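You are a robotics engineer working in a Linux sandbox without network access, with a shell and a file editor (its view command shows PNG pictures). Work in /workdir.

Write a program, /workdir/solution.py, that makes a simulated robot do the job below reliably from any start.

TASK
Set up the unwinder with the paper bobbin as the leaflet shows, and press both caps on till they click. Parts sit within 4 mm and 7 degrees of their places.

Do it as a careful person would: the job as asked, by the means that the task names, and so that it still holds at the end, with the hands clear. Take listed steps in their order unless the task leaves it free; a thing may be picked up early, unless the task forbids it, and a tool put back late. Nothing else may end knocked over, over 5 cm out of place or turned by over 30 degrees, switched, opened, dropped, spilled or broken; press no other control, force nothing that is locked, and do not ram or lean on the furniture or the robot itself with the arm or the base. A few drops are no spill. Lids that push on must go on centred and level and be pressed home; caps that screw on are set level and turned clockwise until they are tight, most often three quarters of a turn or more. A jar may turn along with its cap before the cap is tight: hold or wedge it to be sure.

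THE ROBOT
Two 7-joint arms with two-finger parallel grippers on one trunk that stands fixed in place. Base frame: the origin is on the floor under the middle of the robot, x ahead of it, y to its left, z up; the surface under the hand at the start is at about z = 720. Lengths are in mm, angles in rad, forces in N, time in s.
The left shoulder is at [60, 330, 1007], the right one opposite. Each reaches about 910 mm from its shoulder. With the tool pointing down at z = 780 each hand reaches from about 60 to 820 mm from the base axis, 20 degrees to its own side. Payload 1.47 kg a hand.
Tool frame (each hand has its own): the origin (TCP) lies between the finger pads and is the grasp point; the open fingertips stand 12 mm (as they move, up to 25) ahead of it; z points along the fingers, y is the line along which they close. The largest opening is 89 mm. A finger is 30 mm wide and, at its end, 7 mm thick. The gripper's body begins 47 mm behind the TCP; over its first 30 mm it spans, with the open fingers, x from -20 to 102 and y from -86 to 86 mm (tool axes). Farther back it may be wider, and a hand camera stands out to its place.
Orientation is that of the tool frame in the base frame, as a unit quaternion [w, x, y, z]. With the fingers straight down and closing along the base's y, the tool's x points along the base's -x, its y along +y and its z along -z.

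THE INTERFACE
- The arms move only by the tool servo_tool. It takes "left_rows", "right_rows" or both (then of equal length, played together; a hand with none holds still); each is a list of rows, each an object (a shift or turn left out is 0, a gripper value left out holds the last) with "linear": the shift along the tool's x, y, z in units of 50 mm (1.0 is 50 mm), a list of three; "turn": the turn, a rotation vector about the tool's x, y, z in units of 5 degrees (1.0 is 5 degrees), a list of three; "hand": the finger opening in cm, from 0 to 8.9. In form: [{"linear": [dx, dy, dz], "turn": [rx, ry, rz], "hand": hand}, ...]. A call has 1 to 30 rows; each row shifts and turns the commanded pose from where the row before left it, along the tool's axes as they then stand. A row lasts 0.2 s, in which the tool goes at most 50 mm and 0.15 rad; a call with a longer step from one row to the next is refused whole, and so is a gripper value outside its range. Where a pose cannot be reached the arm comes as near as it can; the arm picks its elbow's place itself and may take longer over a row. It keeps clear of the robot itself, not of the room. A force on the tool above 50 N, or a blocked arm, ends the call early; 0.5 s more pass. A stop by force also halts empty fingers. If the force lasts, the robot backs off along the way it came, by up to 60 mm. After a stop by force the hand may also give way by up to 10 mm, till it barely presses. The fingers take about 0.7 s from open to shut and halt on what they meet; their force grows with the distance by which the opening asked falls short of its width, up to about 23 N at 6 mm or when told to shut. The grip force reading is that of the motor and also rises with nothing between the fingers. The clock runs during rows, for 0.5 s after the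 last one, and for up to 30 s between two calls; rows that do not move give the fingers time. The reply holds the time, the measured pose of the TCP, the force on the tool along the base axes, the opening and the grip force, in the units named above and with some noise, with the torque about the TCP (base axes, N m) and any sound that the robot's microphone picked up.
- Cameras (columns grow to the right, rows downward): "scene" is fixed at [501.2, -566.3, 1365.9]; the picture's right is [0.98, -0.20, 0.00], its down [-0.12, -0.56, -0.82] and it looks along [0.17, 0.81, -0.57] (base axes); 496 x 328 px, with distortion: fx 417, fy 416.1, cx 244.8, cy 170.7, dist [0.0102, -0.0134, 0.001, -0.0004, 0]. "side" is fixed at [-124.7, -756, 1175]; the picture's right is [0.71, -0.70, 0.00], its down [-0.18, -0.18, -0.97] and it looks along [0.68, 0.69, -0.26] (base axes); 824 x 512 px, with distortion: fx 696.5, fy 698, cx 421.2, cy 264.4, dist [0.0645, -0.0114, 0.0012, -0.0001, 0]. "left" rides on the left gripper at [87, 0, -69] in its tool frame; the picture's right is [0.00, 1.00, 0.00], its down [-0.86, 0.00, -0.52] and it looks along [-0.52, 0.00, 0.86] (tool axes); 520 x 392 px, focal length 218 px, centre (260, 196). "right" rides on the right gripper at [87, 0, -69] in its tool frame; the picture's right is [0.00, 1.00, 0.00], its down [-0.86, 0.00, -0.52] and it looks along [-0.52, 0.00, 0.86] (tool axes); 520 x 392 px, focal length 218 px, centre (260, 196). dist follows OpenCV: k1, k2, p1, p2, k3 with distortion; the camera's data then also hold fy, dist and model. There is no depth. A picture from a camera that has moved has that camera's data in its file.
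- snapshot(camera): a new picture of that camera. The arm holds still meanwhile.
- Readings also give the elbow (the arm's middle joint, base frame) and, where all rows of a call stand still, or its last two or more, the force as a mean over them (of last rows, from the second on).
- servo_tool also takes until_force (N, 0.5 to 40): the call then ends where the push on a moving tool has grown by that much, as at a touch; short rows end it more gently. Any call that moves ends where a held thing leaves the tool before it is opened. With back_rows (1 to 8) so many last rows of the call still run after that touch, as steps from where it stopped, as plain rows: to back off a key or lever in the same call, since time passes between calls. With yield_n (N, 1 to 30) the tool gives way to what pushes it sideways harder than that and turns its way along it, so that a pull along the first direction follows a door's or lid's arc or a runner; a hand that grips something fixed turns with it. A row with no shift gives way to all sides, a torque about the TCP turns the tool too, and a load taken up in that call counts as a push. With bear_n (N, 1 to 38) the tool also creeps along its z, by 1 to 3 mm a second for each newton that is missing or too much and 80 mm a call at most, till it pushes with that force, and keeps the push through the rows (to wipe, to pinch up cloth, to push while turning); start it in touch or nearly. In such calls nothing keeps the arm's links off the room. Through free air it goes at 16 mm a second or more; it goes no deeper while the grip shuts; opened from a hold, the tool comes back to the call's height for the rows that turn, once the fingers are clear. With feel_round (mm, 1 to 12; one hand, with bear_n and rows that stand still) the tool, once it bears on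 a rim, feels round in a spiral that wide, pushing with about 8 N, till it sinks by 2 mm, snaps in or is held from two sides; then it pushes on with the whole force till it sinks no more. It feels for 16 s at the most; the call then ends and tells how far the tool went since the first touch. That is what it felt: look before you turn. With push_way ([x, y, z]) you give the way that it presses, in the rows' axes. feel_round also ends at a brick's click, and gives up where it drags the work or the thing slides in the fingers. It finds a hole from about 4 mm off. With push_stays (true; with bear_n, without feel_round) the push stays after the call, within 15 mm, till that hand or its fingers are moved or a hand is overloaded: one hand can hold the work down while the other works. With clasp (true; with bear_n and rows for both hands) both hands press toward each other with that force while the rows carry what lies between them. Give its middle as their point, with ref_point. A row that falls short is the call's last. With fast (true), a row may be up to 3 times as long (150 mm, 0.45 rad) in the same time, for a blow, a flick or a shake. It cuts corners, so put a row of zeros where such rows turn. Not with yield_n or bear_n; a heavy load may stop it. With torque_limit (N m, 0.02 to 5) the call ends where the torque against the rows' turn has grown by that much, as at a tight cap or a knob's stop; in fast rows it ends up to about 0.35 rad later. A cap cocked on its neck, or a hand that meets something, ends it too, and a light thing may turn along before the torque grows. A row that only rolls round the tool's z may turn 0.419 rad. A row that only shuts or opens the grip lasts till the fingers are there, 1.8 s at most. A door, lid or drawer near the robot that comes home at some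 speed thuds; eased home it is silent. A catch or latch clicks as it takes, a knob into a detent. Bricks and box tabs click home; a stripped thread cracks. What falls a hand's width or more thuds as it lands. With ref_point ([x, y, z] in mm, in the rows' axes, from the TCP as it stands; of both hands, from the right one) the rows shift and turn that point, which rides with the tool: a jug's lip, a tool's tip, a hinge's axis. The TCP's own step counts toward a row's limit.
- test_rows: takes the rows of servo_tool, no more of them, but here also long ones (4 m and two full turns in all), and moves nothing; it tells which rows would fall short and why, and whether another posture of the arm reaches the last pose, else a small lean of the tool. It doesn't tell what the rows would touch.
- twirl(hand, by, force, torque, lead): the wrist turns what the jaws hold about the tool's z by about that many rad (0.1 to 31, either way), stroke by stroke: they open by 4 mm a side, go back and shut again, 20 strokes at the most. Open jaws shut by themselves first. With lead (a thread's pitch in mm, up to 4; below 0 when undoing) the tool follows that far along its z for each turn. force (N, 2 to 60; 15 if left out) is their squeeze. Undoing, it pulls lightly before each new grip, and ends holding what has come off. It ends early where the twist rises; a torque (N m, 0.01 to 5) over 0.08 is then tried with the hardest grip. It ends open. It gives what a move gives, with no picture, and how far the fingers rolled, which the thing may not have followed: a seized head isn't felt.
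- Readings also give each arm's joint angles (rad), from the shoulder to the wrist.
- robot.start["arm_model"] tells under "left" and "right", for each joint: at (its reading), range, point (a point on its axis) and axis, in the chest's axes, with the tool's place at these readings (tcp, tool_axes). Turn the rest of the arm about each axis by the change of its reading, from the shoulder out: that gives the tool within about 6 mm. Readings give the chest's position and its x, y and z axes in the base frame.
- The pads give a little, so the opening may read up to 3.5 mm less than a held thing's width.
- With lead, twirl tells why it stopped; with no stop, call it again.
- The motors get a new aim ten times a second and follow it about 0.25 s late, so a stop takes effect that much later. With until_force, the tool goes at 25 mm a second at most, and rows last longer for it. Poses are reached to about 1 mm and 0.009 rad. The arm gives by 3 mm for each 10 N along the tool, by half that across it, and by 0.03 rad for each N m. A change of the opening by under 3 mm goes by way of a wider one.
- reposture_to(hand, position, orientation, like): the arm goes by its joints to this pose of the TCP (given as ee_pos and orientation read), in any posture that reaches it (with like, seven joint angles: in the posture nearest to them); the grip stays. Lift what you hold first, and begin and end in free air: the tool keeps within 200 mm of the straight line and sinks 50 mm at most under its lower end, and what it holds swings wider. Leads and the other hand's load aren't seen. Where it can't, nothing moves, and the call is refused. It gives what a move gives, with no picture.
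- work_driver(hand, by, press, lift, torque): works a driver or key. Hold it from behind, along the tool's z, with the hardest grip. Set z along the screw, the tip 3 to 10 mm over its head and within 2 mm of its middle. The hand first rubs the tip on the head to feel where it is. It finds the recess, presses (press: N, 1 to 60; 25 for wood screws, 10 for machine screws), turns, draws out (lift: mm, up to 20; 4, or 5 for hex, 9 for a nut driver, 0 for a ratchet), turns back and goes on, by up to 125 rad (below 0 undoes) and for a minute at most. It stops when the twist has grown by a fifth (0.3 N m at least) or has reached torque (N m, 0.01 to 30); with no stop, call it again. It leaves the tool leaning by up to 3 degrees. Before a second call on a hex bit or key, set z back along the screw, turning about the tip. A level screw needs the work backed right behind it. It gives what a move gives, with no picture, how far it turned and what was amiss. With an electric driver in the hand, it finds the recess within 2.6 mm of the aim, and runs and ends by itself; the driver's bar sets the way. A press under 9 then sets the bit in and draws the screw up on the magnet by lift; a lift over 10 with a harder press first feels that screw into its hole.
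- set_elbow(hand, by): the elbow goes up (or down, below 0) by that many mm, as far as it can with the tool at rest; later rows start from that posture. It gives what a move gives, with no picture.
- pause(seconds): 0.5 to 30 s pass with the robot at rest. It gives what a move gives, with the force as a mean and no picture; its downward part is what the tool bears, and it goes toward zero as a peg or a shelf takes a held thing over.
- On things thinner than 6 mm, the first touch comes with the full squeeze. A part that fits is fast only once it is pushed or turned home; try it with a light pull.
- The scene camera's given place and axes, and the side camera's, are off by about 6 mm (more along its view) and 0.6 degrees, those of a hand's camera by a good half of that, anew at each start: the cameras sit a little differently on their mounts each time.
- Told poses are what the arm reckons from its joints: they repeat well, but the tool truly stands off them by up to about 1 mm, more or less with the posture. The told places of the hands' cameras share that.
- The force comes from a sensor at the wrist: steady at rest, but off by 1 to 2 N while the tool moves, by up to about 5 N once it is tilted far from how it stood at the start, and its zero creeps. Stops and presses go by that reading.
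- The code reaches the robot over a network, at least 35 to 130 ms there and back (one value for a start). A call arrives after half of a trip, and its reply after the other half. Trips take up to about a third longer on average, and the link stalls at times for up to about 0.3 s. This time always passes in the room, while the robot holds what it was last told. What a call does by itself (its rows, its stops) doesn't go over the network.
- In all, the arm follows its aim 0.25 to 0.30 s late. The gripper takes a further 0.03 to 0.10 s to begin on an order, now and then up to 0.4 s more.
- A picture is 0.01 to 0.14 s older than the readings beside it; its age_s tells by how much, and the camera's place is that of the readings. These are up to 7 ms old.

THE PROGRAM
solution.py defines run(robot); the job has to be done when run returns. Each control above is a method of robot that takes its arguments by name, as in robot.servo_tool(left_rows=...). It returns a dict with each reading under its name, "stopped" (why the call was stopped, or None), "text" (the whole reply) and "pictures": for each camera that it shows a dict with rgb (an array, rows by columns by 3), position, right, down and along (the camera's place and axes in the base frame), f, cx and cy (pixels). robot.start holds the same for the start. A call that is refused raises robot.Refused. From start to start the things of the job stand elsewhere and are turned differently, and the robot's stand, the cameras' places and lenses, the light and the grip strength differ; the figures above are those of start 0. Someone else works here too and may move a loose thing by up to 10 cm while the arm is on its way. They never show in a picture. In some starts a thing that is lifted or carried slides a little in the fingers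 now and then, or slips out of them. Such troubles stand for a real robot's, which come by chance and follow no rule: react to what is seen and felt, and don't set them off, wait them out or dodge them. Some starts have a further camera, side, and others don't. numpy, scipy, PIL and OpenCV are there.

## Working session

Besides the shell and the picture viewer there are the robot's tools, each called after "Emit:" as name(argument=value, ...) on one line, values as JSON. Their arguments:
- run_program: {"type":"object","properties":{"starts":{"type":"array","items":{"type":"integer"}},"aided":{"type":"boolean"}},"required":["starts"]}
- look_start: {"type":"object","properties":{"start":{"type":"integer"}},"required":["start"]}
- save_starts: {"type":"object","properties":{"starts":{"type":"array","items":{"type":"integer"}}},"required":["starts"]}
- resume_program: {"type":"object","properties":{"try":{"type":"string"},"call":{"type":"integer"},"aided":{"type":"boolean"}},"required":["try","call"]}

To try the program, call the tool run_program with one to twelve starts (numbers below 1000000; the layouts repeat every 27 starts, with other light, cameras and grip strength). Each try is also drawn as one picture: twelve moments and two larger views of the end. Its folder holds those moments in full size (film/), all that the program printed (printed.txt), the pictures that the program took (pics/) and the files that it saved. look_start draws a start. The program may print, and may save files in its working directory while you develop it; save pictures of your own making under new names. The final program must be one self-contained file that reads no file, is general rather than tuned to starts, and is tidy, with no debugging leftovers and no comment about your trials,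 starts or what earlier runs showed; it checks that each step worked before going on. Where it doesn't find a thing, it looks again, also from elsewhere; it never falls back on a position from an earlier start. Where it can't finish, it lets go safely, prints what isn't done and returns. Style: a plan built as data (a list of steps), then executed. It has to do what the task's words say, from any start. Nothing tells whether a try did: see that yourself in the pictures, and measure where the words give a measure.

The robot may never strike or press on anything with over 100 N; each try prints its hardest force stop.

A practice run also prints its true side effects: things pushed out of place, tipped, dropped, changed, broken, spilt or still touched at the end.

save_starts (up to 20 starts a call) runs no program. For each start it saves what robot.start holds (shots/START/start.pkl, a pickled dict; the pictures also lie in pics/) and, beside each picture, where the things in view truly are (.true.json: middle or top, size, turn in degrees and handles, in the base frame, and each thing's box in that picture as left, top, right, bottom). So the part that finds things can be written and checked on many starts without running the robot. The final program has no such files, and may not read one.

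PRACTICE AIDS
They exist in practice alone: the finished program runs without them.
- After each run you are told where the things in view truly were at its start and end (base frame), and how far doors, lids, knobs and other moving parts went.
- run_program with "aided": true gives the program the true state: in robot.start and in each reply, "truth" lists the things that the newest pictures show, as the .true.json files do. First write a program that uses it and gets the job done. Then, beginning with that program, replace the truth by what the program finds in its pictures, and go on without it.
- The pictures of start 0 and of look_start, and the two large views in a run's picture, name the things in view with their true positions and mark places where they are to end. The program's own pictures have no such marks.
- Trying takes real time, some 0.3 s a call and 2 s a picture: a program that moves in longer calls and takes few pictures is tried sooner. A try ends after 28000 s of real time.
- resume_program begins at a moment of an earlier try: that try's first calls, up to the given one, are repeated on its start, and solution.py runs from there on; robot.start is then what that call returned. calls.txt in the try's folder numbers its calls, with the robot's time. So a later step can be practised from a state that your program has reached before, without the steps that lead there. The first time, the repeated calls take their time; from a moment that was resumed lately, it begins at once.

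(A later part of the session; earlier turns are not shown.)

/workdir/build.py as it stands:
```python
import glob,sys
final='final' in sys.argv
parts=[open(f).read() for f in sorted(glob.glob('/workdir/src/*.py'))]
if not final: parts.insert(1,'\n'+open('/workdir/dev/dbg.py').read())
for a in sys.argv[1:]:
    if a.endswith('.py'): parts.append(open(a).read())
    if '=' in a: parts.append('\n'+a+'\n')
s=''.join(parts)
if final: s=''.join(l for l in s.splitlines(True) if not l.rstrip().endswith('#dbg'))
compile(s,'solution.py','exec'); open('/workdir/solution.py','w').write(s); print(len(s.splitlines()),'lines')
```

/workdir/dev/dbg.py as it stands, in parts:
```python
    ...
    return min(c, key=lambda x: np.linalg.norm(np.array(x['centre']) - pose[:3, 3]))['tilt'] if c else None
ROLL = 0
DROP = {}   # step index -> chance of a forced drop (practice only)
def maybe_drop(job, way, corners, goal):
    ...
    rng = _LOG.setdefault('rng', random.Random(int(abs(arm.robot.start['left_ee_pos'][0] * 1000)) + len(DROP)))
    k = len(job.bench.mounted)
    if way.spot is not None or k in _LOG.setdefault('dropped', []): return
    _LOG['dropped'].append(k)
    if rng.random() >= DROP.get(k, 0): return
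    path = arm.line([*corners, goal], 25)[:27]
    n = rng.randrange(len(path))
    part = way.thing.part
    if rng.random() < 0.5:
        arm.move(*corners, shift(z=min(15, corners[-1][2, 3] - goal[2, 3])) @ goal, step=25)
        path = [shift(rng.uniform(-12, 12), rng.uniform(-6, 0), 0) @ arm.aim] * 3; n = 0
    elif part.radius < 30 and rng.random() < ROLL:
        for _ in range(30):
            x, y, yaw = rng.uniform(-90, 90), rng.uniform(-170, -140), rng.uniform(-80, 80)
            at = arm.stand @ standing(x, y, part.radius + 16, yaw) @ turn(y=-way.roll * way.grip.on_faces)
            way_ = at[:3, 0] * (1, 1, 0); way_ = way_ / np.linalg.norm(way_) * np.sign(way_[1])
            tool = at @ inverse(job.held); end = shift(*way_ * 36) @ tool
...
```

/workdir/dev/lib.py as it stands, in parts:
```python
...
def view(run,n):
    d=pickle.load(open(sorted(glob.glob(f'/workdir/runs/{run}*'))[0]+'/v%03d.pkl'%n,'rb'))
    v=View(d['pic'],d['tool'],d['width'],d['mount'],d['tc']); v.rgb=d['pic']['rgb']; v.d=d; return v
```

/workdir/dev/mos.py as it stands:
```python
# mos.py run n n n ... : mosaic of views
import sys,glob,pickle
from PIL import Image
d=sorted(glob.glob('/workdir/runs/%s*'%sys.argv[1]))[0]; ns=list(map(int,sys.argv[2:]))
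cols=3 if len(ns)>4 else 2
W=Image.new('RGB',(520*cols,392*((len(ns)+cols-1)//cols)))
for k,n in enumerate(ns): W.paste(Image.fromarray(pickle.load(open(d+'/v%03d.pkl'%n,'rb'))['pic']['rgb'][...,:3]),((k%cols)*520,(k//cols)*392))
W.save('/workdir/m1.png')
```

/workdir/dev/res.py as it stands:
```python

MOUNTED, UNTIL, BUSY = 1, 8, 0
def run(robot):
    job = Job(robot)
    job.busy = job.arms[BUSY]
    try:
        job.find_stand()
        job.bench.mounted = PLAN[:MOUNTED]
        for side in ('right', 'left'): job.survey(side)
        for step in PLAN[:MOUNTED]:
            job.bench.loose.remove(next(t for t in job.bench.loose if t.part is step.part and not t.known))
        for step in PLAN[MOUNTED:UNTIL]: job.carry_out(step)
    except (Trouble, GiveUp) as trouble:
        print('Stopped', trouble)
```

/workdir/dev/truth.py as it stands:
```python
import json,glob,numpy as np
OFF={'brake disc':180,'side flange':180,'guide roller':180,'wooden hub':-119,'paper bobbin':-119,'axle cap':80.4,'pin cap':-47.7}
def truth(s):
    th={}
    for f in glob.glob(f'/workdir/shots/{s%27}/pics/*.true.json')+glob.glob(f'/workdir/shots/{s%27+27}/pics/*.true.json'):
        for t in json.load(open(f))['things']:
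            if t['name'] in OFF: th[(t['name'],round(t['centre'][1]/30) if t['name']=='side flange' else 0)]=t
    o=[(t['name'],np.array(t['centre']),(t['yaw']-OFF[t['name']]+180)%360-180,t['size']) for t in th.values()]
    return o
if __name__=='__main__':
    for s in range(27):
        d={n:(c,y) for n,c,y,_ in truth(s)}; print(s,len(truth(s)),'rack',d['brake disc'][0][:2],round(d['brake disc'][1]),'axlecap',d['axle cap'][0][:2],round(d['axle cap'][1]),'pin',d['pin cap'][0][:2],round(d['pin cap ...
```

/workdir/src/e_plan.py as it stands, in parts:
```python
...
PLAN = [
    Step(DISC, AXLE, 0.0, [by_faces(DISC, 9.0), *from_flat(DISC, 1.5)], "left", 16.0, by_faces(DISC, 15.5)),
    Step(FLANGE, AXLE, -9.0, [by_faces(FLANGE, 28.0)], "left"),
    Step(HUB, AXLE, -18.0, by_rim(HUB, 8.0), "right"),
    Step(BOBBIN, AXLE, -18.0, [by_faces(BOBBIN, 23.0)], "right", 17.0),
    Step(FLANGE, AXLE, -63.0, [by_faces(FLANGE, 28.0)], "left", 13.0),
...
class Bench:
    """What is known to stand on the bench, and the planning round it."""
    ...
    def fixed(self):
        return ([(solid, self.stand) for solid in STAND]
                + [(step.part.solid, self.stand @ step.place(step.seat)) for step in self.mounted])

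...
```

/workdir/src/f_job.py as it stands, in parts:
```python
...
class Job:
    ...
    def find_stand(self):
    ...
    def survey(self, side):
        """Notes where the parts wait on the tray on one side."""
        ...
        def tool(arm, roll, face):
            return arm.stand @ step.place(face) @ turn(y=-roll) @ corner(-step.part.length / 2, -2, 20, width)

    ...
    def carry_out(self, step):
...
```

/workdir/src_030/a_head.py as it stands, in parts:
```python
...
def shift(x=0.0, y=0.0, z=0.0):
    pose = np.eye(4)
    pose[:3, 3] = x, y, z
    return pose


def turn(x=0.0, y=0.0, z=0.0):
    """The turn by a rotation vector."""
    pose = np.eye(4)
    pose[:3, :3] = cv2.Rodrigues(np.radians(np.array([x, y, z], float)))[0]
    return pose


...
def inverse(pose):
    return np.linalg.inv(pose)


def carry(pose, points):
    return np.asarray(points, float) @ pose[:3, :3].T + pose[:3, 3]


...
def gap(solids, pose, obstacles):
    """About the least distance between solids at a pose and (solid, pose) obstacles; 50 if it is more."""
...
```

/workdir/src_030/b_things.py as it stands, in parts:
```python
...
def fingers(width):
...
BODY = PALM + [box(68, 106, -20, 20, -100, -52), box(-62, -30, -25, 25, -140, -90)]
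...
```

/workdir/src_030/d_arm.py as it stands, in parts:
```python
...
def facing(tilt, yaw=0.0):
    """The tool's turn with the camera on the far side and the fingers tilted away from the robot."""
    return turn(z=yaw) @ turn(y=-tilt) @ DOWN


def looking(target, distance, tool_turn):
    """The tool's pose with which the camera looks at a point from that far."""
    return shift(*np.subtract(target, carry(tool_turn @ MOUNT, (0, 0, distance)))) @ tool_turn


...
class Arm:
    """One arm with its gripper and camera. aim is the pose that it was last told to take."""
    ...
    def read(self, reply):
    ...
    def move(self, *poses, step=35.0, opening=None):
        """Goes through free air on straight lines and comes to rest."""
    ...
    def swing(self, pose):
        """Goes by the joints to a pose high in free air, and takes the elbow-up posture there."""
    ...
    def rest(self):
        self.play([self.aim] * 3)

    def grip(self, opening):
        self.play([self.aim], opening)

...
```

```bash
cd /workdir && W=230 dev/lg 034 | grep -v cand | head -70; python3 build.py dev/res.py "MOUNTED,UNTIL,BUSY=4,5,1"
```

```text
 207.3 stand left [705.1 106.  720.4  -0.1] [ 0.5 -5.1  0.4] 0.88
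 224.1 stand right [704.8 106.1 720.    0.1] [ 3.  -1.2 -7.5] 0.88
 249.4 hover side flange left [-14.9 -20.1 -36.6] 25 [743.5 186.6 779.9  30.3   0. ] [ -0.2 -30.5  -7.8] [ 0.   0.  66.9] 0.11 true [-4.1 -9.9 -9.9] [0 0 0] [ 0.   0.  52.8] 25
 271.9 examine side flange 4 [744.2 175.4 770.1  -9.   35. ] 0.66 true [ 0.7  0.6 -0.5] 125 
 295.6 spots -30 9 8
 303.3 hover side flange left [-16.3 -59.3 -33.7] 0.0 [744.4 175.5 770.   -9.5  35.1] [ 0.3  0.1 -0.1] [ 0.1 -0.  -0.4] 0.64 true [ 0.5  0.5 -0.4] [-18   0 -15] [-26.9   0.   44.9] 67
 311.9 gripped 8.8 9 [ 1.8 -0.7 -0.5]
 315.6 route 115.79 148.87
 321.3 in hand [ 9.2 -0.1  3.7] [-0.3  0.   0.1] 0.84 true [8.9 0.2 3.1]
 327.4 down [ 0.9 -0.6  0.1] [0.  0.2 0.4]
 361.9 examine side flange 4 [604.6 -24.2 780.    0.    0. ] 0.86 true [ 0.4  0.2 -0. ] 90 
 379.3 hover side flange left [  0. -25.   0.] 25 [605.  -24.  779.8  -0.   -0. ] [ 0.4  0.2 -0.2] [-0.   0.  -0.1] 0.74 true [-0.   0.   0.2] [0 0 0] [ 0.   0.  52.8] 25
 387.8 gripped 8.8 9 [ 0.3  0.1 -0.7]
 391.5 in hand [-0.  -0.   0.5] [-0.2 -0.  -0.2] 0.84 true [-0.5 -0.3 -0.3]
 391.5 route 8.58 7.33
 397.5 in hand [-0.1 -0.  -0. ] [-0.2  0.  -0.2] 0.84 true [-0.8  0.  -0.5]
 402.4 enter -84.8 [0. 0. 0.] 5 8.6 [-0.1  0.  -0.9]
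 406.3 enter -74.2 [0. 0. 0.] 5 8.57 [-0.4  0.  -1.1]
 412.4 slide side flange 6 -0.32 [-0.3 -0.6 -0.5]
 417.2 seated side flange [ 0.  -1.5 -0.2] [-0.7 -0.  -0.8] 0.81
1910 lines
```

Emit:
resume_program(try="031_start251", call=416, aided=true)

```text
start 251: the program crashed; ended at 795 s after 36 calls; force stops 0; side effects: none; picture: runs/035_start251/film.png
truly, at the start (base frame, mm): brake disc middle [645.0, 271.0, 752.0], turned -174.0 degrees; side flange middle [736.0, 315.0, 787.0], turned -174.0 degrees; wooden hub middle [688.0, -101.0, 746.0], turned -153.0 degrees; paper bobbin middle [792.0, -179.0, 777.0], turned -153.0 degrees; side flange middle [743.0, 245.0, 787.0], turned -174.0 degrees; guide roller middle [591.0, 265.0, 740.0], turned -174.0 degrees; axle cap middle [687.0, -199.0, 742.0], turned 47.0 degrees; pin cap middle [634.0, -161.0, 738.0], turned -82.0 degrees; flange rack middle [690.0, 275.0, 739.0], turned -84.0 degrees; brown mailer left front ear middle [566.0, -697.0, 721.0], turned to -0.0 degrees (shut 90.0, open 0.0)
truly, at the end (base frame, mm): brake disc middle [705.0, 101.0, 824.0], turned 180.0 degrees; side flange middle [705.0, 92.0, 824.0], turned 0.0 degrees; wooden hub middle [704.0, -78.0, 746.0], turned 144.0 degrees; paper bobbin middle [705.0, 66.0, 812.0], turned 180.0 degrees; side flange middle [745.0, 176.0, 770.0], turned 80.0 degrees; guide roller middle [591.0, 265.0, 740.0], turned -41.0 degrees; axle cap middle [687.0, -199.0, 742.0], turned 41.0 degrees; pin cap middle [634.0, -161.0, 738.0], turned -80.0 degrees; flange rack middle [690.0, 275.0, 739.0], turned -84.0 degrees
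truly, parts that move: brown mailer left front ear turns from 90 (shut) to 0 (open) degrees: -0 at the start, -0 to -0 on the way, -0 at the end
Traceback (most recent call last):
  File "solution.py", line 1905, in run
    job.bench.loose.remove(next(t for t in job.bench.loose if t.part is step.part and not t.known))
                           ~~~~^^^^^^^^^^^^^^^^^^^^^^^^^^^^^^^^^^^^^^^^^^^^^^^^^^^^^^^^^^^^^^^^^^^
StopIteration
```

```bash
cd /workdir && W=230 dev/lg 035 | grep -v cand | head -70
```

```text
 761.8 stand left [704.9 105.7 720.7   0. ] [ 0.3 -5.3  0.1] 0.65
 778.6 stand right [705.  106.  720.3  -0. ] [ 3.  -1.  -7.6] 0.66
```

```bash
cd /workdir && sed -i 's/if rng.random() < 0.5:/if rng.random() < AT_SHAFT:/; s/^ROLL = 0/ROLL, AT_SHAFT = 0, 0.5/' dev/dbg.py && cat > dev/until.py <<'EOF'

UNTIL = 5
def _run(self):
    self.find_stand()
    for side in ("right", "left"): self.survey(side)
    for step in PLAN[:UNTIL]: self.carry_out(step)
Job.run = _run
EOF
python3 build.py dev/until.py "DROP={1:1,4:1}" "AT_SHAFT=0.1"
```

```text
1905 lines
```

Emit:
run_program(starts=[260,261,262,263,264,265,266,267,268,269,270,271], aided=true)

```text
start 260: the program ran to its end; ended at 1760 s after 965 calls; force stops 0; side effects: none; picture: runs/036_start260/film.png
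truly, at the start (base frame, mm): brake disc middle [715.0, 367.0, 752.0], turned 156.0 degrees; side flange middle [816.0, 361.0, 787.0], turned 156.0 degrees; wooden hub middle [594.0, -117.0, 746.0], turned -88.0 degrees; paper bobbin middle [709.0, -56.0, 777.0], turned -88.0 degrees; side flange middle [788.0, 297.0, 787.0], turned 156.0 degrees; guide roller middle [665.0, 389.0, 740.0], turned 156.0 degrees; axle cap middle [683.0, -160.0, 742.0], turned 111.0 degrees; pin cap middle [626.0, -191.0, 738.0], turned -17.0 degrees; bobbin cradle middle [677.0, -110.0, 730.0], turned -60.0 degrees
truly, at the end (base frame, mm): brake disc middle [705.0, 151.0, 825.0], turned 180.0 degrees; side flange middle [705.0, 88.0, 825.0], turned 180.0 degrees; wooden hub middle [705.0, 115.0, 824.0], turned 0.0 degrees; paper bobbin middle [705.0, 116.0, 823.0], turned 180.0 degrees; side flange middle [705.0, 142.0, 825.0], turned 180.0 degrees; guide roller middle [665.0, 389.0, 740.0], turned -24.0 degrees; axle cap middle [1182.0, -554.0, 735.0], turned -35.0 degrees; pin cap middle [566.0, -128.0, 739.0], turned -83.0 degrees; orange packet middle [655.0, -450.0, 728.0], turned -6.0 degrees
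truly, parts that move: brown mailer left inner wall turns from 90 (shut) to 0 (open) degrees: 0 at the start, 0 to 0 on the way, 0 at the end; brown mailer left wall top turns from 90 (shut) to 0 (open) degrees: 0 at the start, 0 to 0 on the way, 0 at the end; brown mailer left outer wall turns from 90 (shut) to 0 (open) degrees: -0 at the start, -0 to -0 on the way, -0 at the end; brown mailer left back ear turns from 90 (shut) to 0 (open) degrees: 0 at the start, 0 to 0 on the way, 0 at the end; brown mailer left front ear turns from 90 (shut) to 0 (open) degrees: -0 at the start, -0 to -0 on the way, -0 at the end; brown mailer left lid wing turns from 90 (shut) to 0 (open) degrees: 0 at the start, 0 to 0 on the way, 0 at the end
side flange: dropped on purpose
side flange: dropped on purpose
side flange: it is not between the fingers
side flange: it slipped out of the fingers
side flange: the right arm did not get where it was sent
side flange: it slipped out of the fingers

start 261: the program ran to its end; ended at 501 s after 288 calls; force stops 0; side effects: none; picture: runs/036_start261/film.png
truly, at the start (base frame, mm): brake disc middle [627.0, 246.0, 752.0], turned -175.0 degrees; side flange middle [719.0, 290.0, 787.0], turned -175.0 degrees; wooden hub middle [611.0, -190.0, 746.0], turned -113.0 degrees; paper bobbin middle [741.0, -183.0, 777.0], turned -113.0 degrees; side flange middle [725.0, 220.0, 787.0], turned -175.0 degrees; guide roller middle [573.0, 241.0, 740.0], turned -175.0 degrees; axle cap middle [673.0, -265.0, 742.0], turned 87.0 degrees; pin cap middle [608.0, -270.0, 738.0], turned -42.0 degrees; flange rack middle [672.0, 250.0, 739.0], turned -85.0 degrees; bobbin cradle middle [689.0, -218.0, 730.0], turned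 -85.0 degrees
truly, at the end (base frame, mm): brake disc middle [705.0, 101.0, 825.0], turned 0.0 degrees; side flange middle [705.0, 38.0, 824.0], turned 0.0 degrees; wooden hub middle [705.0, 65.0, 824.0], turned 0.0 degrees; paper bobbin middle [705.0, 66.0, 824.0], turned 0.0 degrees; side flange middle [705.0, 92.0, 824.0], turned 0.0 degrees; guide roller middle [573.0, 241.0, 740.0], turned 5.0 degrees; axle cap middle [674.0, -265.0, 743.0], turned 121.0 degrees; pin cap middle [609.0, -270.0, 739.0], turned -61.0 degrees; flange rack middle [672.0, 250.0, 739.0], turned -85.0 degrees
side flange: dropped on purpose
side flange: dropped on purpose

start 262: the program ran to its end; ended at 1058 s after 555 calls; force stops 0; side effects: none; picture: runs/036_start262/film.png
truly, at the start (base frame, mm): brake disc middle [697.0, 461.0, 752.0], turned -179.0 degrees; side flange middle [791.0, 498.0, 787.0], turned -179.0 degrees; wooden hub middle [614.0, 54.0, 746.0], turned -143.0 degrees; paper bobbin middle [730.0, -5.0, 777.0], turned -143.0 degrees; side flange middle [792.0, 428.0, 787.0], turned -179.0 degrees; guide roller middle [642.0, 460.0, 740.0], turned -179.0 degrees; axle cap middle [630.0, -43.0, 742.0], turned 56.0 degrees; pin cap middle [571.0, -14.0, 738.0], turned -72.0 degrees
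truly, at the end (base frame, mm): brake disc middle [705.0, 201.0, 825.0], turned -180.0 degrees; side flange middle [705.0, 138.0, 825.0], turned 0.0 degrees; wooden hub middle [705.0, 165.0, 824.0], turned 0.0 degrees; paper bobbin middle [705.0, 166.0, 823.0], turned 0.0 degrees; side flange middle [705.0, 192.0, 825.0], turned 180.0 degrees; guide roller middle [642.0, 462.0, 740.0], turned 1.0 degrees; axle cap middle [630.0, -42.0, 743.0], turned 97.0 degrees; pin cap middle [571.0, -14.0, 739.0], turned -104.0 degrees; orange packet middle [655.0, -400.0, 728.0], turned -6.0 degrees
side flange: dropped on purpose
side flange: dropped on purpose
side flange: it slipped out of the fingers
side flange: it slipped out of the fingers

start 263: the program ran to its end; ended at 1386 s after 767 calls; force stops 0; side effects: none; picture: runs/036_start263/film.png
truly, at the start (base frame, mm): brake disc middle [615.0, 432.0, 752.0], turned -178.0 degrees; side flange middle [709.0, 470.0, 787.0], turned -178.0 degrees; wooden hub middle [616.0, 38.0, 746.0], turned -140.0 degrees; paper bobbin middle [735.0, -14.0, 777.0], turned -140.0 degrees; side flange middle [711.0, 400.0, 787.0], turned -178.0 degrees; guide roller middle [560.0, 430.0, 740.0], turned -178.0 degrees; axle cap middle [637.0, -57.0, 742.0], turned 60.0 degrees; pin cap middle [577.0, -33.0, 738.0], turned -69.0 degrees; bobbin cradle middle [673.0, -22.0, 730.0], turned -111.0 degrees
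truly, at the end (base frame, mm): brake disc middle [705.0, 201.0, 824.0], turned 0.0 degrees; side flange middle [705.0, 138.0, 825.0], turned -180.0 degrees; wooden hub middle [705.0, 165.0, 824.0], turned 0.0 degrees; paper bobbin middle [705.0, 166.0, 823.0], turned 0.0 degrees; side flange middle [705.0, 192.0, 824.0], turned 180.0 degrees; guide roller middle [560.0, 430.0, 740.0], turned -178.0 degrees; axle cap middle [637.0, -57.0, 743.0], turned 55.0 degrees; pin cap middle [577.0, -33.0, 739.0], turned -72.0 degrees; orange packet middle [655.0, -400.0, 728.0], turned -6.0 degrees; flange rack middle [660.0, 433.0, 739.0], turned -88.0 degrees
truly, parts that move: brown mailer left inner wall turns from 90 (shut) to 0 (open) degrees: 0 at the start, 0 to 0 on the way, 0 at the end
side flange: dropped on purpose
side flange: dropped on purpose

start 264: the program ran to its end; ended at 500 s after 277 calls; force stops 0; side effects: none; picture: runs/036_start264/film.png
truly, at the start (base frame, mm): brake disc middle [609.0, 328.0, 752.0], turned 178.0 degrees; side flange middle [705.0, 360.0, 787.0], turned 178.0 degrees; wooden hub middle [687.0, -113.0, 746.0], turned -141.0 degrees; paper bobbin middle [805.0, -167.0, 777.0], turned -141.0 degrees; side flange middle [703.0, 290.0, 787.0], turned 178.0 degrees; guide roller middle [554.0, 330.0, 740.0], turned 178.0 degrees; axle cap middle [707.0, -209.0, 742.0], turned 59.0 degrees; pin cap middle [647.0, -183.0, 738.0], turned -69.0 degrees; flange rack middle [654.0, 326.0, 739.0], turned -92.0 degrees
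truly, at the end (base frame, mm): brake disc middle [705.0, 51.0, 824.0], turned 0.0 degrees; side flange middle [705.0, -12.0, 824.0], turned 0.0 degrees; wooden hub middle [705.0, 15.0, 825.0], turned 0.0 degrees; paper bobbin middle [705.0, 16.0, 823.0], turned 0.0 degrees; side flange middle [705.0, 42.0, 825.0], turned 180.0 degrees; guide roller middle [554.0, 330.0, 740.0], turned -2.0 degrees; axle cap middle [707.0, -209.0, 743.0], turned 80.0 degrees; pin cap middle [647.0, -183.0, 739.0], turned -88.0 degrees; flange rack middle [654.0, 326.0, 739.0], turned -92.0 degrees
side flange: dropped on purpose
side flange: dropped on purpose

start 265: the program ran to its end; ended at 704 s after 388 calls; force stops 1, the hardest at 70 N; side effects: none; picture: runs/036_start265/film.png
truly, at the start (base frame, mm): brake disc middle [650.0, 365.0, 752.0], turned 177.0 degrees; side flange middle [747.0, 396.0, 787.0], turned 177.0 degrees; wooden hub middle [664.0, 6.0, 746.0], turned -116.0 degrees; paper bobbin middle [794.0, 6.0, 777.0], turned -116.0 degrees; side flange middle [743.0, 326.0, 787.0], turned 177.0 degrees; guide roller middle [595.0, 368.0, 740.0], turned 177.0 degrees; axle cap middle [722.0, -73.0, 742.0], turned 84.0 degrees; pin cap middle [657.0, -75.0, 738.0], turned -45.0 degrees
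truly, at the end (base frame, mm): brake disc middle [705.0, 201.0, 824.0], turned 0.0 degrees; side flange middle [705.0, 138.0, 824.0], turned 180.0 degrees; wooden hub middle [705.0, 165.0, 824.0], turned 0.0 degrees; paper bobbin middle [705.0, 166.0, 823.0], turned 0.0 degrees; side flange middle [705.0, 192.0, 824.0], turned 180.0 degrees; guide roller middle [595.0, 368.0, 740.0], turned 48.0 degrees; axle cap middle [722.0, -73.0, 743.0], turned 29.0 degrees; pin cap middle [657.0, -75.0, 739.0], turned -14.0 degrees; orange packet middle [655.0, -400.0, 728.0], turned -6.0 degrees
side flange: dropped on purpose
side flange: dropped on purpose
side flange: the fingers met something on their way to it

start 266: the program ran to its end; ended at 1142 s after 621 calls; force stops 0; side effects: none; picture: runs/036_start266/film.png
truly, at the start (base frame, mm): brake disc middle [661.0, 404.0, 752.0], turned -154.0 degrees; side flange middle [731.0, 477.0, 787.0], turned -154.0 degrees; wooden hub middle [586.0, -46.0, 746.0], turned -132.0 degrees; paper bobbin middle [711.0, -83.0, 777.0], turned -132.0 degrees; side flange middle [762.0, 414.0, 787.0], turned -154.0 degrees; guide roller middle [611.0, 380.0, 740.0], turned -154.0 degrees; axle cap middle [620.0, -138.0, 742.0], turned 67.0 degrees; pin cap middle [557.0, -121.0, 738.0], turned -61.0 degrees; bobbin cradle middle [651.0, -98.0, 730.0], turned -104.0 degrees
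truly, at the end (base frame, mm): brake disc middle [705.0, 201.0, 825.0], turned 0.0 degrees; side flange middle [904.0, 60.0, 724.0], turned -33.0 degrees; wooden hub middle [705.0, 165.0, 825.0], turned 0.0 degrees; paper bobbin middle [705.0, 166.0, 823.0], turned 0.0 degrees; side flange middle [705.0, 192.0, 825.0], turned 0.0 degrees; guide roller middle [611.0, 380.0, 740.0], turned -51.0 degrees; axle cap middle [620.0, -138.0, 743.0], turned -12.0 degrees; pin cap middle [557.0, -121.0, 739.0], turned -16.0 degrees; orange packet middle [655.0, -400.0, 728.0], turned -6.0 degrees
truly, parts that move: brown mailer left inner wall turns from 90 (shut) to 0 (open) degrees: 0 at the start, 0 to 0 on the way, 0 at the end; brown mailer left wall top turns from 90 (shut) to 0 (open) degrees: 0 at the start, 0 to 0 on the way, 0 at the end; brown mailer left outer wall turns from 90 (shut) to 0 (open) degrees: -0 at the start, -0 to -0 on the way, -0 at the end; brown mailer left back ear turns from 90 (shut) to 0 (open) degrees: 0 at the start, 0 to 0 on the way, 0 at the end; brown mailer left front ear turns from 90 (shut) to 0 (open) degrees: -0 at the start, -0 to -0 on the way, -0 at the end; brown mailer left lid wing turns from 90 (shut) to 0 (open) degrees: 0 at the start, 0 to 0 on the way, 0 at the end
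side flange: dropped on purpose
side flange: dropped on purpose
Stopped: the side flange lies where no hand can take it. Not put on: side flange, axle cap, guide roller, pin cap.

start 267: the program ran to its end; ended at 196 s after 116 calls; force stops 0; side effects: unw brake on the floor; picture: runs/036_start267/film.png
truly, at the start (base frame, mm): brake disc middle [628.0, 253.0, 752.0], turned -167.0 degrees; side flange middle [713.0, 308.0, 787.0], turned -167.0 degrees; wooden hub middle [602.0, -137.0, 746.0], turned -100.0 degrees; paper bobbin middle [727.0, -100.0, 777.0], turned -100.0 degrees; side flange middle [729.0, 240.0, 787.0], turned -167.0 degrees; guide roller middle [575.0, 240.0, 740.0], turned -167.0 degrees; axle cap middle [680.0, -196.0, 742.0], turned 100.0 degrees; pin cap middle [618.0, -216.0, 738.0], turned -29.0 degrees; bobbin cradle middle [685.0, -146.0, 730.0], turned -72.0 degrees; flange rack middle [672.0, 263.0, 739.0], turned -77.0 degrees
truly, at the end (base frame, mm): brake disc middle [228.0, 182.0, 4.0], turned 105.0 degrees; side flange middle [713.0, 308.0, 788.0], turned 58.0 degrees; wooden hub middle [602.0, -137.0, 746.0], turned -100.0 degrees; paper bobbin middle [727.0, -100.0, 777.0], turned -100.0 degrees; side flange middle [729.0, 240.0, 788.0], turned -180.0 degrees; guide roller middle [575.0, 240.0, 740.0], turned -168.0 degrees; axle cap middle [680.0, -196.0, 742.0], turned 100.0 degrees; pin cap middle [618.0, -216.0, 738.0], turned -29.0 degrees; flange rack middle [672.0, 263.0, 739.0], turned -77.0 degrees
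truly, parts that move: brown mailer left inner wall turns from 90 (shut) to 0 (open) degrees: 0 at the start, 0 to 0 on the way, 0 at the end; brown mailer left wall top turns from 90 (shut) to 0 (open) degrees: 0 at the start, 0 to 0 on the way, 0 at the end; brown mailer left outer wall turns from 90 (shut) to 0 (open) degrees: -0 at the start, -0 to -0 on the way, -0 at the end; brown mailer left front ear turns from 90 (shut) to 0 (open) degrees: -0 at the start, -0 to -0 on the way, -0 at the end
brake disc: it slipped out of the fingers
Stopped: the brake disc was not found. Not put on: brake disc, side flange, wooden hub, paper bobbin, side flange, axle cap, guide roller, pin cap.

start 268: the program ran to its end; ended at 971 s after 527 calls; force stops 0; side effects: none; picture: runs/036_start268/film.png
truly, at the start (base frame, mm): brake disc middle [694.0, 485.0, 752.0], turned 149.0 degrees; side flange middle [794.0, 466.0, 787.0], turned 149.0 degrees; wooden hub middle [695.0, 49.0, 746.0], turned -137.0 degrees; paper bobbin middle [817.0, 3.0, 777.0], turned -137.0 degrees; side flange middle [758.0, 406.0, 787.0], turned 149.0 degrees; guide roller middle [647.0, 513.0, 740.0], turned 149.0 degrees; axle cap middle [722.0, -46.0, 742.0], turned 63.0 degrees; pin cap middle [660.0, -24.0, 738.0], turned -66.0 degrees
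truly, at the end (base frame, mm): brake disc middle [705.0, 201.0, 825.0], turned 0.0 degrees; side flange middle [705.0, 138.0, 824.0], turned 0.0 degrees; wooden hub middle [705.0, 165.0, 824.0], turned 0.0 degrees; paper bobbin middle [705.0, 166.0, 823.0], turned 180.0 degrees; side flange middle [705.0, 192.0, 824.0], turned 0.0 degrees; guide roller middle [647.0, 513.0, 740.0], turned -30.0 degrees; axle cap middle [722.0, -46.0, 743.0], turned 154.0 degrees; pin cap middle [660.0, -25.0, 739.0], turned 171.0 degrees; orange packet middle [655.0, -400.0, 728.0], turned -6.0 degrees
side flange: dropped on purpose
side flange: the left arm did not get where it was sent
side flange: it slipped out of the fingers
side flange: the left arm was stopped in row 3 (left hand): the arm was blocked; the commanded pose is now the measured one
side flange: dropped on purpose
side flange: the left arm did not get where it was sent

start 269: the program ran to its end; ended at 1101 s after 609 calls; force stops 0; side effects: none; picture: runs/036_start269/film.png
truly, at the start (base frame, mm): brake disc middle [708.0, 318.0, 752.0], turned -176.0 degrees; side flange middle [800.0, 359.0, 787.0], turned -176.0 degrees; wooden hub middle [558.0, -74.0, 746.0], turned -117.0 degrees; paper bobbin middle [688.0, -76.0, 777.0], turned -117.0 degrees; side flange middle [805.0, 289.0, 787.0], turned -176.0 degrees; guide roller middle [653.0, 315.0, 740.0], turned -176.0 degrees; axle cap middle [615.0, -154.0, 742.0], turned 82.0 degrees; pin cap middle [550.0, -154.0, 738.0], turned -46.0 degrees; bobbin cradle middle [634.0, -107.0, 730.0], turned -89.0 degrees
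truly, at the end (base frame, mm): brake disc middle [705.0, 101.0, 825.0], turned 0.0 degrees; side flange middle [705.0, 38.0, 825.0], turned 180.0 degrees; wooden hub middle [705.0, 65.0, 825.0], turned 0.0 degrees; paper bobbin middle [705.0, 66.0, 823.0], turned 0.0 degrees; side flange middle [705.0, 92.0, 825.0], turned 0.0 degrees; guide roller middle [653.0, 315.0, 740.0], turned 3.0 degrees; axle cap middle [615.0, -154.0, 743.0], turned 98.0 degrees; pin cap middle [550.0, -154.0, 739.0], turned -49.0 degrees
side flange: dropped on purpose
side flange: it slipped out of the fingers
side flange: dropped on purpose

start 270: the program ran to its end; ended at 733 s after 393 calls; force stops 0; side effects: none; picture: runs/036_start270/film.png
truly, at the start (base frame, mm): brake disc middle [686.0, 424.0, 752.0], turned 151.0 degrees; side flange middle [786.0, 408.0, 787.0], turned 151.0 degrees; wooden hub middle [584.0, -7.0, 746.0], turned -107.0 degrees; paper bobbin middle [712.0, 15.0, 777.0], turned -107.0 degrees; side flange middle [752.0, 347.0, 787.0], turned 151.0 degrees; guide roller middle [638.0, 450.0, 740.0], turned 151.0 degrees; axle cap middle [654.0, -75.0, 742.0], turned 93.0 degrees; pin cap middle [590.0, -87.0, 738.0], turned -36.0 degrees; bobbin cradle middle [665.0, -26.0, 730.0], turned -78.0 degrees
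truly, at the end (base frame, mm): brake disc middle [705.0, 151.0, 825.0], turned -180.0 degrees; side flange middle [705.0, 88.0, 824.0], turned 180.0 degrees; wooden hub middle [705.0, 115.0, 824.0], turned 0.0 degrees; paper bobbin middle [705.0, 116.0, 823.0], turned 0.0 degrees; side flange middle [705.0, 142.0, 825.0], turned 180.0 degrees; guide roller middle [638.0, 450.0, 740.0], turned -29.0 degrees; axle cap middle [654.0, -75.0, 743.0], turned 75.0 degrees; pin cap middle [590.0, -87.0, 739.0], turned -9.0 degrees; orange packet middle [655.0, -450.0, 728.0], turned -6.0 degrees
side flange: dropped on purpose
side flange: dropped on purpose

start 271: the program ran to its end; ended at 1019 s after 542 calls; force stops 0; side effects: none; picture: runs/036_start271/film.png
truly, at the start (base frame, mm): brake disc middle [709.0, 361.0, 752.0], turned -172.0 degrees; side flange middle [798.0, 409.0, 787.0], turned -172.0 degrees; wooden hub middle [637.0, -138.0, 746.0], turned -111.0 degrees; paper bobbin middle [767.0, -128.0, 777.0], turned -111.0 degrees; side flange middle [808.0, 340.0, 787.0], turned -172.0 degrees; guide roller middle [654.0, 354.0, 740.0], turned -172.0 degrees; axle cap middle [702.0, -212.0, 742.0], turned 88.0 degrees; pin cap middle [637.0, -219.0, 738.0], turned -40.0 degrees; bobbin cradle middle [716.0, -164.0, 730.0], turned -83.0 degrees
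truly, at the end (base frame, mm): brake disc middle [705.0, 151.0, 825.0], turned 0.0 degrees; side flange middle [791.0, 245.0, 729.0], turned 82.0 degrees; wooden hub middle [705.0, 115.0, 824.0], turned 0.0 degrees; paper bobbin middle [705.0, 116.0, 824.0], turned -180.0 degrees; side flange middle [705.0, 142.0, 824.0], turned 180.0 degrees; guide roller middle [694.0, 496.0, 732.0], turned 180.0 degrees; axle cap middle [702.0, -212.0, 742.0], turned 85.0 degrees; pin cap middle [637.0, -219.0, 738.0], turned -38.0 degrees; orange packet middle [655.0, -450.0, 728.0], turned -6.0 degrees
truly, parts that move: brown mailer left inner wall turns from 90 (shut) to 0 (open) degrees: 0 at the start, 0 to 0 on the way, 0 at the end; brown mailer left wall top turns from 90 (shut) to 0 (open) degrees: 0 at the start, 0 to 0 on the way, 0 at the end; brown mailer left outer wall turns from 90 (shut) to 0 (open) degrees: -0 at the start, -0 to -0 on the way, -0 at the end
side flange: dropped on purpose
side flange: dropped on purpose
side flange: the fingers met something on their way to it
side flange: the fingers met something on their way to it
side flange: it slipped out of the fingers
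side flange: the fingers met something on their way to it
Stopped: the side flange lies where no hand can take it. Not put on: side flange, axle cap, guide roller, pin cap.
```

```bash
cd /workdir; for s in 265 271; do echo == $s; W=210 dev/lg 036_start$s | grep -v "cand\|in hand\|route\|enter\|slide\|seated\|stand " | awk '/DROP/{n++} n>=2' | head -42; done
```

```text
== 265
 409.3 DROP side flange 13 24
 414.9    . l [ 689.4  158.8 1013.1] F [0.3 0.1 0.5] w 18.4  heard: thud
 414.9 TROUBLE dropped on purpose
 469.2 examine side flange 4 [837.8 143.2 724.8 136.8  90. ] 0.85 true [-0.8 -0.8  1.2] 0 
 486.4 spots -30 0 2
 494.9 spots -300 52 2
 503.0 spots 240 43 2
 509.7 hover side flange left [ 24.8 -49.1  26.8] 0.0 [837.4 142.5 725.1 153.   90. ] [-0.4 -0.7  0.2] [0. 0. 0.] 0.79 true [-0.4 -1.1  0.5] [0 0 0] [-33.7 -26.9   7.6] 0
 515.6 not arrived [ 2.9  3.6 -2.1] [ 0.7 -0.  -0.3]
 515.6 TROUBLE the fingers met something on their way to it
 516.8    . l [785.5  78.9 799.2] F [ 4.9 -1.3 -2.8] w 50.8 stopped in row 4 (left hand): the force on the tool passed its limit at 70 N (the readings are from after the stop); the commanded pose is now the mea
 540.7 examine side flange 4 [838.  143.3 724.9 -20.4  90. ] 0.85 true [ 1.5 -0.9 -0.7] 0 
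 554.3 spots -30 0 2
 562.1 spots -300 53 2
 568.7 spots 240 43 2
 576.0 hover side flange left [ 27.2 -47.8  29.6] 0.0 [837.4 142.7 725.2 149.2  90. ] [-0.5 -0.7  0.3] [-0.  0. -0.] 0.86 true [ 0.7 -1.2 -0.3] [0 0 0] [-33.7 -26.9   7.6] 0
 584.7 gripped 52.9 54.43 [ 0.6  0.2 -0.1]
 603.9 down [0.8 0.5 0.7] [ 0.4 -0.3  0.2]
 635.6 examine side flange 4 [732.2 507.2 780.3 179.7  -0. ] 0.84 true [ 0.2  1.2 -0.3] 90 
 650.3 hover side flange left [ -0.1 -25.   -0.3] 25 [731.9 507.  780.1 179.7  -0. ] [-0.3 -0.2 -0.2] [ 0. -0. -0.] 0.83 true [-0.1  0.9 -0.1] [0 0 0] [ 0.   0.  52.8] 25
 658.6 gripped 8.7 9 [ 0.2 -0.4  0.1]
 681.0 not arrived [ 0.1 -2.7  1.1] [0.2 0.  0.1]
 695.8 push [-0.7  0.1 -0.4]
== 271
 364.8 DROP side flange 12 27
 370.1    . l [ 723.5  210.9 1012.7] F [-0.4  0.1  0.5] w 18.4  heard: thud
 370.1 TROUBLE dropped on purpose
 418.7 examine side flange 4 [791.7 244.6 732.2 -76.   90. ] 0.68 true [ 0.3 -3.2 -1.4] 175 
 438.8 spots -30 13 6
 446.7 hover side flange left [ -4.7 -44.8  -6. ] 0.0 [791.7 245.3 730.  -45.8  85.5] [-0.1  0.7 -2.2] [-3.1  0.1 -3.2] 0.7 true [ 0.4 -0.9 -0.7] [0 0 0] [ 33.7 -27.8   4.2] 0
 453.7 TROUBLE the fingers met something on their way to it
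 480.0 examine side flange 4 [ 791.7  244.7  732.2 -134.2   90. ] 0.69 true [ 0.4 -3.2 -1.2] 175 
 495.6 spots -30 14 6
 502.8 hover side flange left [-40.5 -19.6 -64.2] 0.0 [791.7 245.4 730.3 -42.9  85.2] [ 0.1  0.6 -1.9] [-3.4  0.1 -3.3] 0.71 true [ 0.3 -1.2 -0.7] [0 0 0] [-33.7 -27.8   4.2] 0
 511.2 gripped 49.7 54.43 [ 0.3 -0.5 -1.2]
 530.6 down [ 0.3  0.4 -5. ] [-0.5 -0.3  0.4]
 560.4 examine side flange 4 [695.4   4.3 779.9 152.7   0. ] 0.0 true [  54.6 -126.8   44.1] 90 
 600.3 examine side flange 4 [791.4 244.1 730.1 -35.9  85.5] 0.7 true [-0.4 -1.  -0.9] 175 
 616.0 spots -30 14 6
 622.8 hover side flange left [ -7.4 -42.2  -4.3] 0.0 [792.1 244.7 729.6 -41.7  83.5] [ 0.7  0.6 -0.5] [-1.3  0.  -1.7] 0.54 true [-1.1 -0.7 -0.3] [0 0 0] [ 33.7 -27.8   4.2] 0
 629.4 TROUBLE the fingers met something on their way to it
 654.6 examine side flange 4 [791.  244.3 732.2 -49.9  90. ] 0.73 true [-0.5 -3.2 -0.5] 175 
 670.0 spots -30 14 6
 679.4 hover side flange left [-38.9 -22.5 -59.9] 0.0 [791.4 244.6 729.9 -39.   85.5] [ 0.4  0.3 -2.3] [-4.5 -0.   0.4] 0.71 true [-0.6 -0.9 -0.1] [0 0 0] [ 33.7 -27.8   4.2] 0
 688.2 gripped 52.9 54.43 [ 0.7  0.1 -0.5]
 689.6    . l [819.8 266.6 762.2] F [-0.5 -0.2  0.1] w 51.3 stopped in row 4 (left hand): the held thing left the tool; the commanded pose is now the measured one 
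 690.9 TROUBLE it slipped out of the fingers
 718.4 examine side flange 4 [791.  243.3 732.2 -51.8  90. ] 0.71 true [-0.5 -3.2 -0.5] 175 
 733.9 spots -30 14 6
 743.3 hover side flange left [ -1.4 -45.   -1.8] 0.0 [790.7 244.1 730.3 -36.7  85.8] [-0.3  0.7 -1.9] [-4.2 -0.   0.5] 0.71 true [ 0.2 -1.2 -0.2] [0 0 0] [ 33.7 -27.8   4.2] 0
 750.0 TROUBLE the fingers met something on their way to it
 776.6 examine side flange 4 [791.  243.4 732.2 -22.9  90. ] 0.67 true [-0.4 -3.2 -0.4] 175 
 793.2 spots -30 14 2
 801.1 spots 240 27 2
 809.1 spots -300 52 2
 821.5 spots -30 14 2
 828.7 hover side flange left [-16.3 -25.2 -32.9] 0.0 [791.  244.  730.4 -25.9  85.9] [-0.   0.6 -1.8] [-3.9 -0.   1.3] 0.72 true [-0.1 -1.4 -0.1] [0 0 0] [ 33.7 -28.4  -1.2] 0
 836.8 gripped 52.1 54.43 [ 0.3  0.2 -0. ]
 853.5 down [ 0.5 -0.1 -5.8] [-0.6 -0.7  0.3]
 891.6 examine side flange 4 [691.2 -30.3 724.5 171.2  90. ] 0.0 true [ -31.6   99.5 -169.9] 90 
 929.0 examine side flange 4 [791.4 244.2 732.2 -87.7  90. ] 0.69 true [-0.8 -3.2 -0.4] 175 
 946.9 spots 240 28 8
 952.7 hover guide roller left [  2.  -14.9   7.7] 0.0 [655.5 353.6 739.9   7.9   0. ] [1.  0.5 0. ] [0.  0.  0.1] 0.88 true [-0.5  0.4  0.1] [0 0 0] [ 1.1  0.  12.5] 15
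 961.5 gripped 62.1 62.2 [-0.2  0.4  0. ]
 973.0 down [-0.1  0.4  0.4] [-0.3 -0.7  0. ]
1002.8 examine guide roller 4 [693.9 495.3 732.1  -0.2  -0. ] 0.87 true [ 0.1  0.7 -0.1] 90 
```

```bash
cd /workdir && W=200 dev/lg 036_start265 507 522; grep -h "^ *51[0-9]\.[0-9] *\. l" runs/036_start265/log.txt | cut -c1-150; python3 - <<'EOF'
import glob
print([l.strip() for l in open('/workdir/runs/036_start265/log.txt') if 'view' in l and 500<float(l.split()[0])<545])
EOF
```

```text
 508.0    . l [795.2  84.1 852.1] F [ 0.1 -0.1  0.4] w 60.0  
 508.0    view 64
 509.7    . l [795.4  83.7 791.7] F [ 0.  -0.2  0.5] w 60.0  
 509.7    view 65
 509.7 hover side flange left [ 24.8 -49.1  26.8] 0.0 [837.4 142.5 725.1 153.   90. ] [-0.4 -0.7  0.2] [0. 0. 0.] 0.79 true [-0.4 -1.1  0.5] [0 0 0] [-33.7 -26.9   7.6] 0
 511.5    . l [813.   93.  778.1] F [ 0.2 -0.2  0.5] w 60.0  
 513.4    . l [822.7  95.9 769.2] F [ 2.  -2.2 -0.8] w 59.1 FELT e row's line, as far along as the tool got 
 515.6    . l [789.   80.9 795.7] F [11.3 -0.8 -5.5] w 58.0  
 515.6 not arrived [ 2.9  3.6 -2.1] [ 0.7 -0.  -0.3]
 515.6 TROUBLE the fingers met something on their way to it
 516.8    . l [785.5  78.9 799.2] F [ 4.9 -1.3 -2.8] w 50.8 row 4 (left hand): the force on the tool passed its limit at 70 N (the readings are from after the stop); the commanded pose is now the meas
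 519.7    . l [785.9  78.4 980.5] F [-0.1  0.2  0.4] w 52.0  
 521.8    . l [799.1 142.9 980.6] F [ 0.  -0.2  0.6] w 52.0  
 511.5    . l [813.   93.  778.1] F [ 0.2 -0.2  0.5] w 60.0 j [ 0.7  1.2 -0.5  1.1 -0.7  0.5  1.7]  
 513.4    . l [822.7  95.9 769.2] F [ 2.  -2.2 -0.8] w 59.1 j [ 0.7  1.3 -0.5  1.  -0.7  0.5  1.7] FELT e row's line, as far along as the tool got 
 515.6    . l [789.   80.9 795.7] F [11.3 -0.8 -5.5] w 58.0 j [ 0.8  1.1 -0.6  1.3 -0.8  0.5  1.8]  
 516.8    . l [785.5  78.9 799.2] F [ 4.9 -1.3 -2.8] w 50.8 j [ 0.8  1.1 -0.6  1.3 -0.8  0.4  1.8] stopped in row 4 (left hand): the force on the tool
 519.7    . l [785.9  78.4 980.5] F [-0.1  0.2  0.4] w 52.0 j [ 0.8  0.8 -0.5  1.3 -0.7  0.6  1.5]  
['503.0    view 63', '508.0    view 64', '509.7    view 65', '523.4    view 66', '528.8    view 67', '534.2    view 68', '540.7    view 69']
```

```bash
cd /workdir && python3 dev/mos.py 036_start265 64 65 66 67
```

```text
(no output)
```

View /workdir/m1.png

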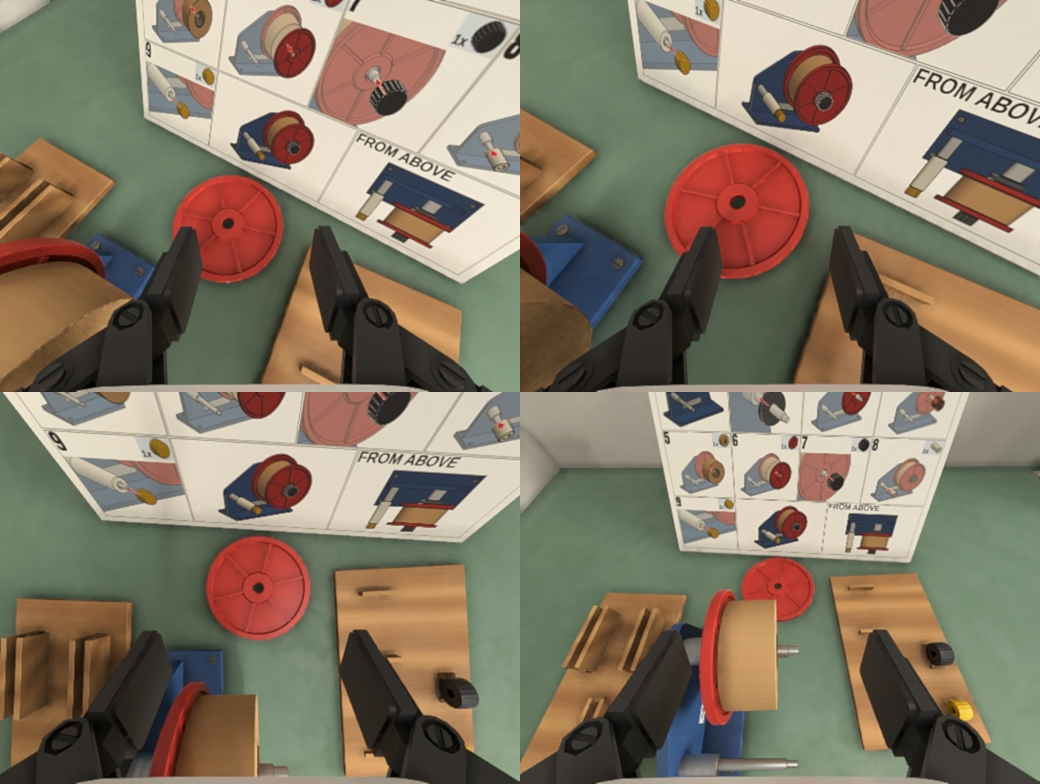

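```bash
cd /workdir && cat > dev/t11.py <<'EOF'
exec(open('/workdir/dev/lib.py').read())
v=view('036_start265',65); b=Bench(v.d['stand'],735); b.mounted=PLAN[:4]
names=['base','upright','collar','axle','stub','pcollar','pin','pstub','disc','flange','hub','bobbin']
for p in ([795.4,83.7,791.7],[813,93,778.1],[822.7,95.9,769.2],[789,80.9,795.7],[785.5,78.9,799.2]):
    t=v.tool.copy(); t[:3,3]=p
    S=fingers(60.0)+BODY
    g=[(round(gap([s],t,[o]),1),i,names[j]) for i,s in enumerate(S) for j,o in enumerate(b.fixed())]
    print(p,sorted(g)[:3], carry(inverse(t)@b.stand,(0,-84.8,105)).round())
print(v.tool)
EOF
python3 dev/t11.py; grep -h "passed its limit" runs/03[6]*/log.txt runs/02[89]*/log.txt | cut -c1-60; for s in 260 268; do echo == $s; W=210 dev/lg 036_start$s | grep -B2 -A1 "not get\|blocked" | grep -v cand; done
```

```text
[795.4, 83.7, 791.7] [(np.float64(12.1), 2, 'bobbin'), (np.float64(17.2), 2, 'stub'), (np.float64(21.4), 6, 'stub')] [ -8. -75. -71.]
[813, 93, 778.1] [(np.float64(8.2), 2, 'bobbin'), (np.float64(20.7), 6, 'stub'), (np.float64(26.0), 2, 'stub')] [ -8. -74. -95.]
[822.7, 95.9, 769.2] [(np.float64(14.8), 2, 'bobbin'), (np.float64(22.5), 6, 'stub'), (np.float64(23.4), 6, 'bobbin')] [  -7.  -76. -108.]
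[789, 80.9, 795.7] [(np.float64(13.9), 2, 'stub'), (np.float64(14.8), 2, 'bobbin'), (np.float64(19.9), 2, 'axle')] [ -7. -74. -63.]
[785.5, 78.9, 799.2] [(np.float64(12.1), 2, 'stub'), (np.float64(16.9), 2, 'bobbin'), (np.float64(18.1), 2, 'axle')] [ -8. -75. -58.]
[[  0.51   0.45   0.73 795.4 ]
 [  0.26  -0.89   0.37  83.7 ]
 [  0.82   0.    -0.57 791.7 ]
 [  0.     0.     0.     1.  ]]
 516.8    . l [785.5  78.9 799.2] F [ 4.9 -1.3 -2.8] w 50.8 
== 260
1033.1 down [ 0.1 -0.3 -5.2] [-0.3  0.8  0.6]
1037.2 not arrived [ -1.   11.3 -10.3] [-0.1 -0.1  0.2]
1038.2 TROUBLE the right arm did not get where it was sent
1041.0 not arrived [-2.7  0.9 -0.2] [-0.1 -0.1  0. ]
== 268
 219.2 gripped 15.9 9 [ -2.6 -10.4  -4.7]
 221.1 not arrived [ 3.5 10.5  0.3] [-1.4  0.6  1.4]
 222.1 TROUBLE the left arm did not get where it was sent
 227.1 not arrived [-1.7 -2.9 -1. ] [ 0.3 -0.1 -0.8]
--
 352.6 down [ 1.7 -0.6 26.9] [-0.7  0.7 -0.4]
 355.1 not arrived [ 1.7 -3.3  4.5] [ 0.2 -0.  -0.6]
 356.1 TROUBLE the left arm was stopped in row 3 (left hand): the arm was blocked; the commanded pose is now the measured one
 372.7 refused
--
 763.9 route 0.0 52.76
 767.3 not arrived [67.4 34.4 16. ] [ 10.4 -20.6 -57.3]
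 770.1 TROUBLE the left arm did not get where it was sent
 770.1 route 0.0 15.26
```

```bash
cd /workdir && cat > dev/x5.py <<'EOF'

def run(robot):
    left, right = Arm(robot, 'left'), Arm(robot, 'right')
    right.swing(shift(450, -330, 1060) @ facing(15))
    out = []
    for yaw in (90, 0):
        pose = shift(520, 130, 1000) @ facing(0, yaw)
        left.swing(pose); left.move(pose)
        for dist, zz in ((250, -60), (300, -150)):
            eye = looking(carry(pose, (0, 0, zz)), dist, turn(x=85) @ facing(31))
            right.swing(eye); right.move(eye)
            for w in ((89, 60, 30, 0) if zz > -100 and yaw else (60,)):
                left.grip(w); left.rest()
                p = robot.snapshot(camera='right')['pictures']['right']
                out.append(dict(pic={k: p[k] for k in ('rgb', 'f', 'cx', 'cy')}, left=left.pose, right=right.pose, w=left.width))
        right.swing(shift(450, -330, 1060) @ facing(15))
    pickle.dump(out, open('hand.pkl', 'wb'))
EOF
python3 build.py dev/x5.py
```

```text
1911 lines
```

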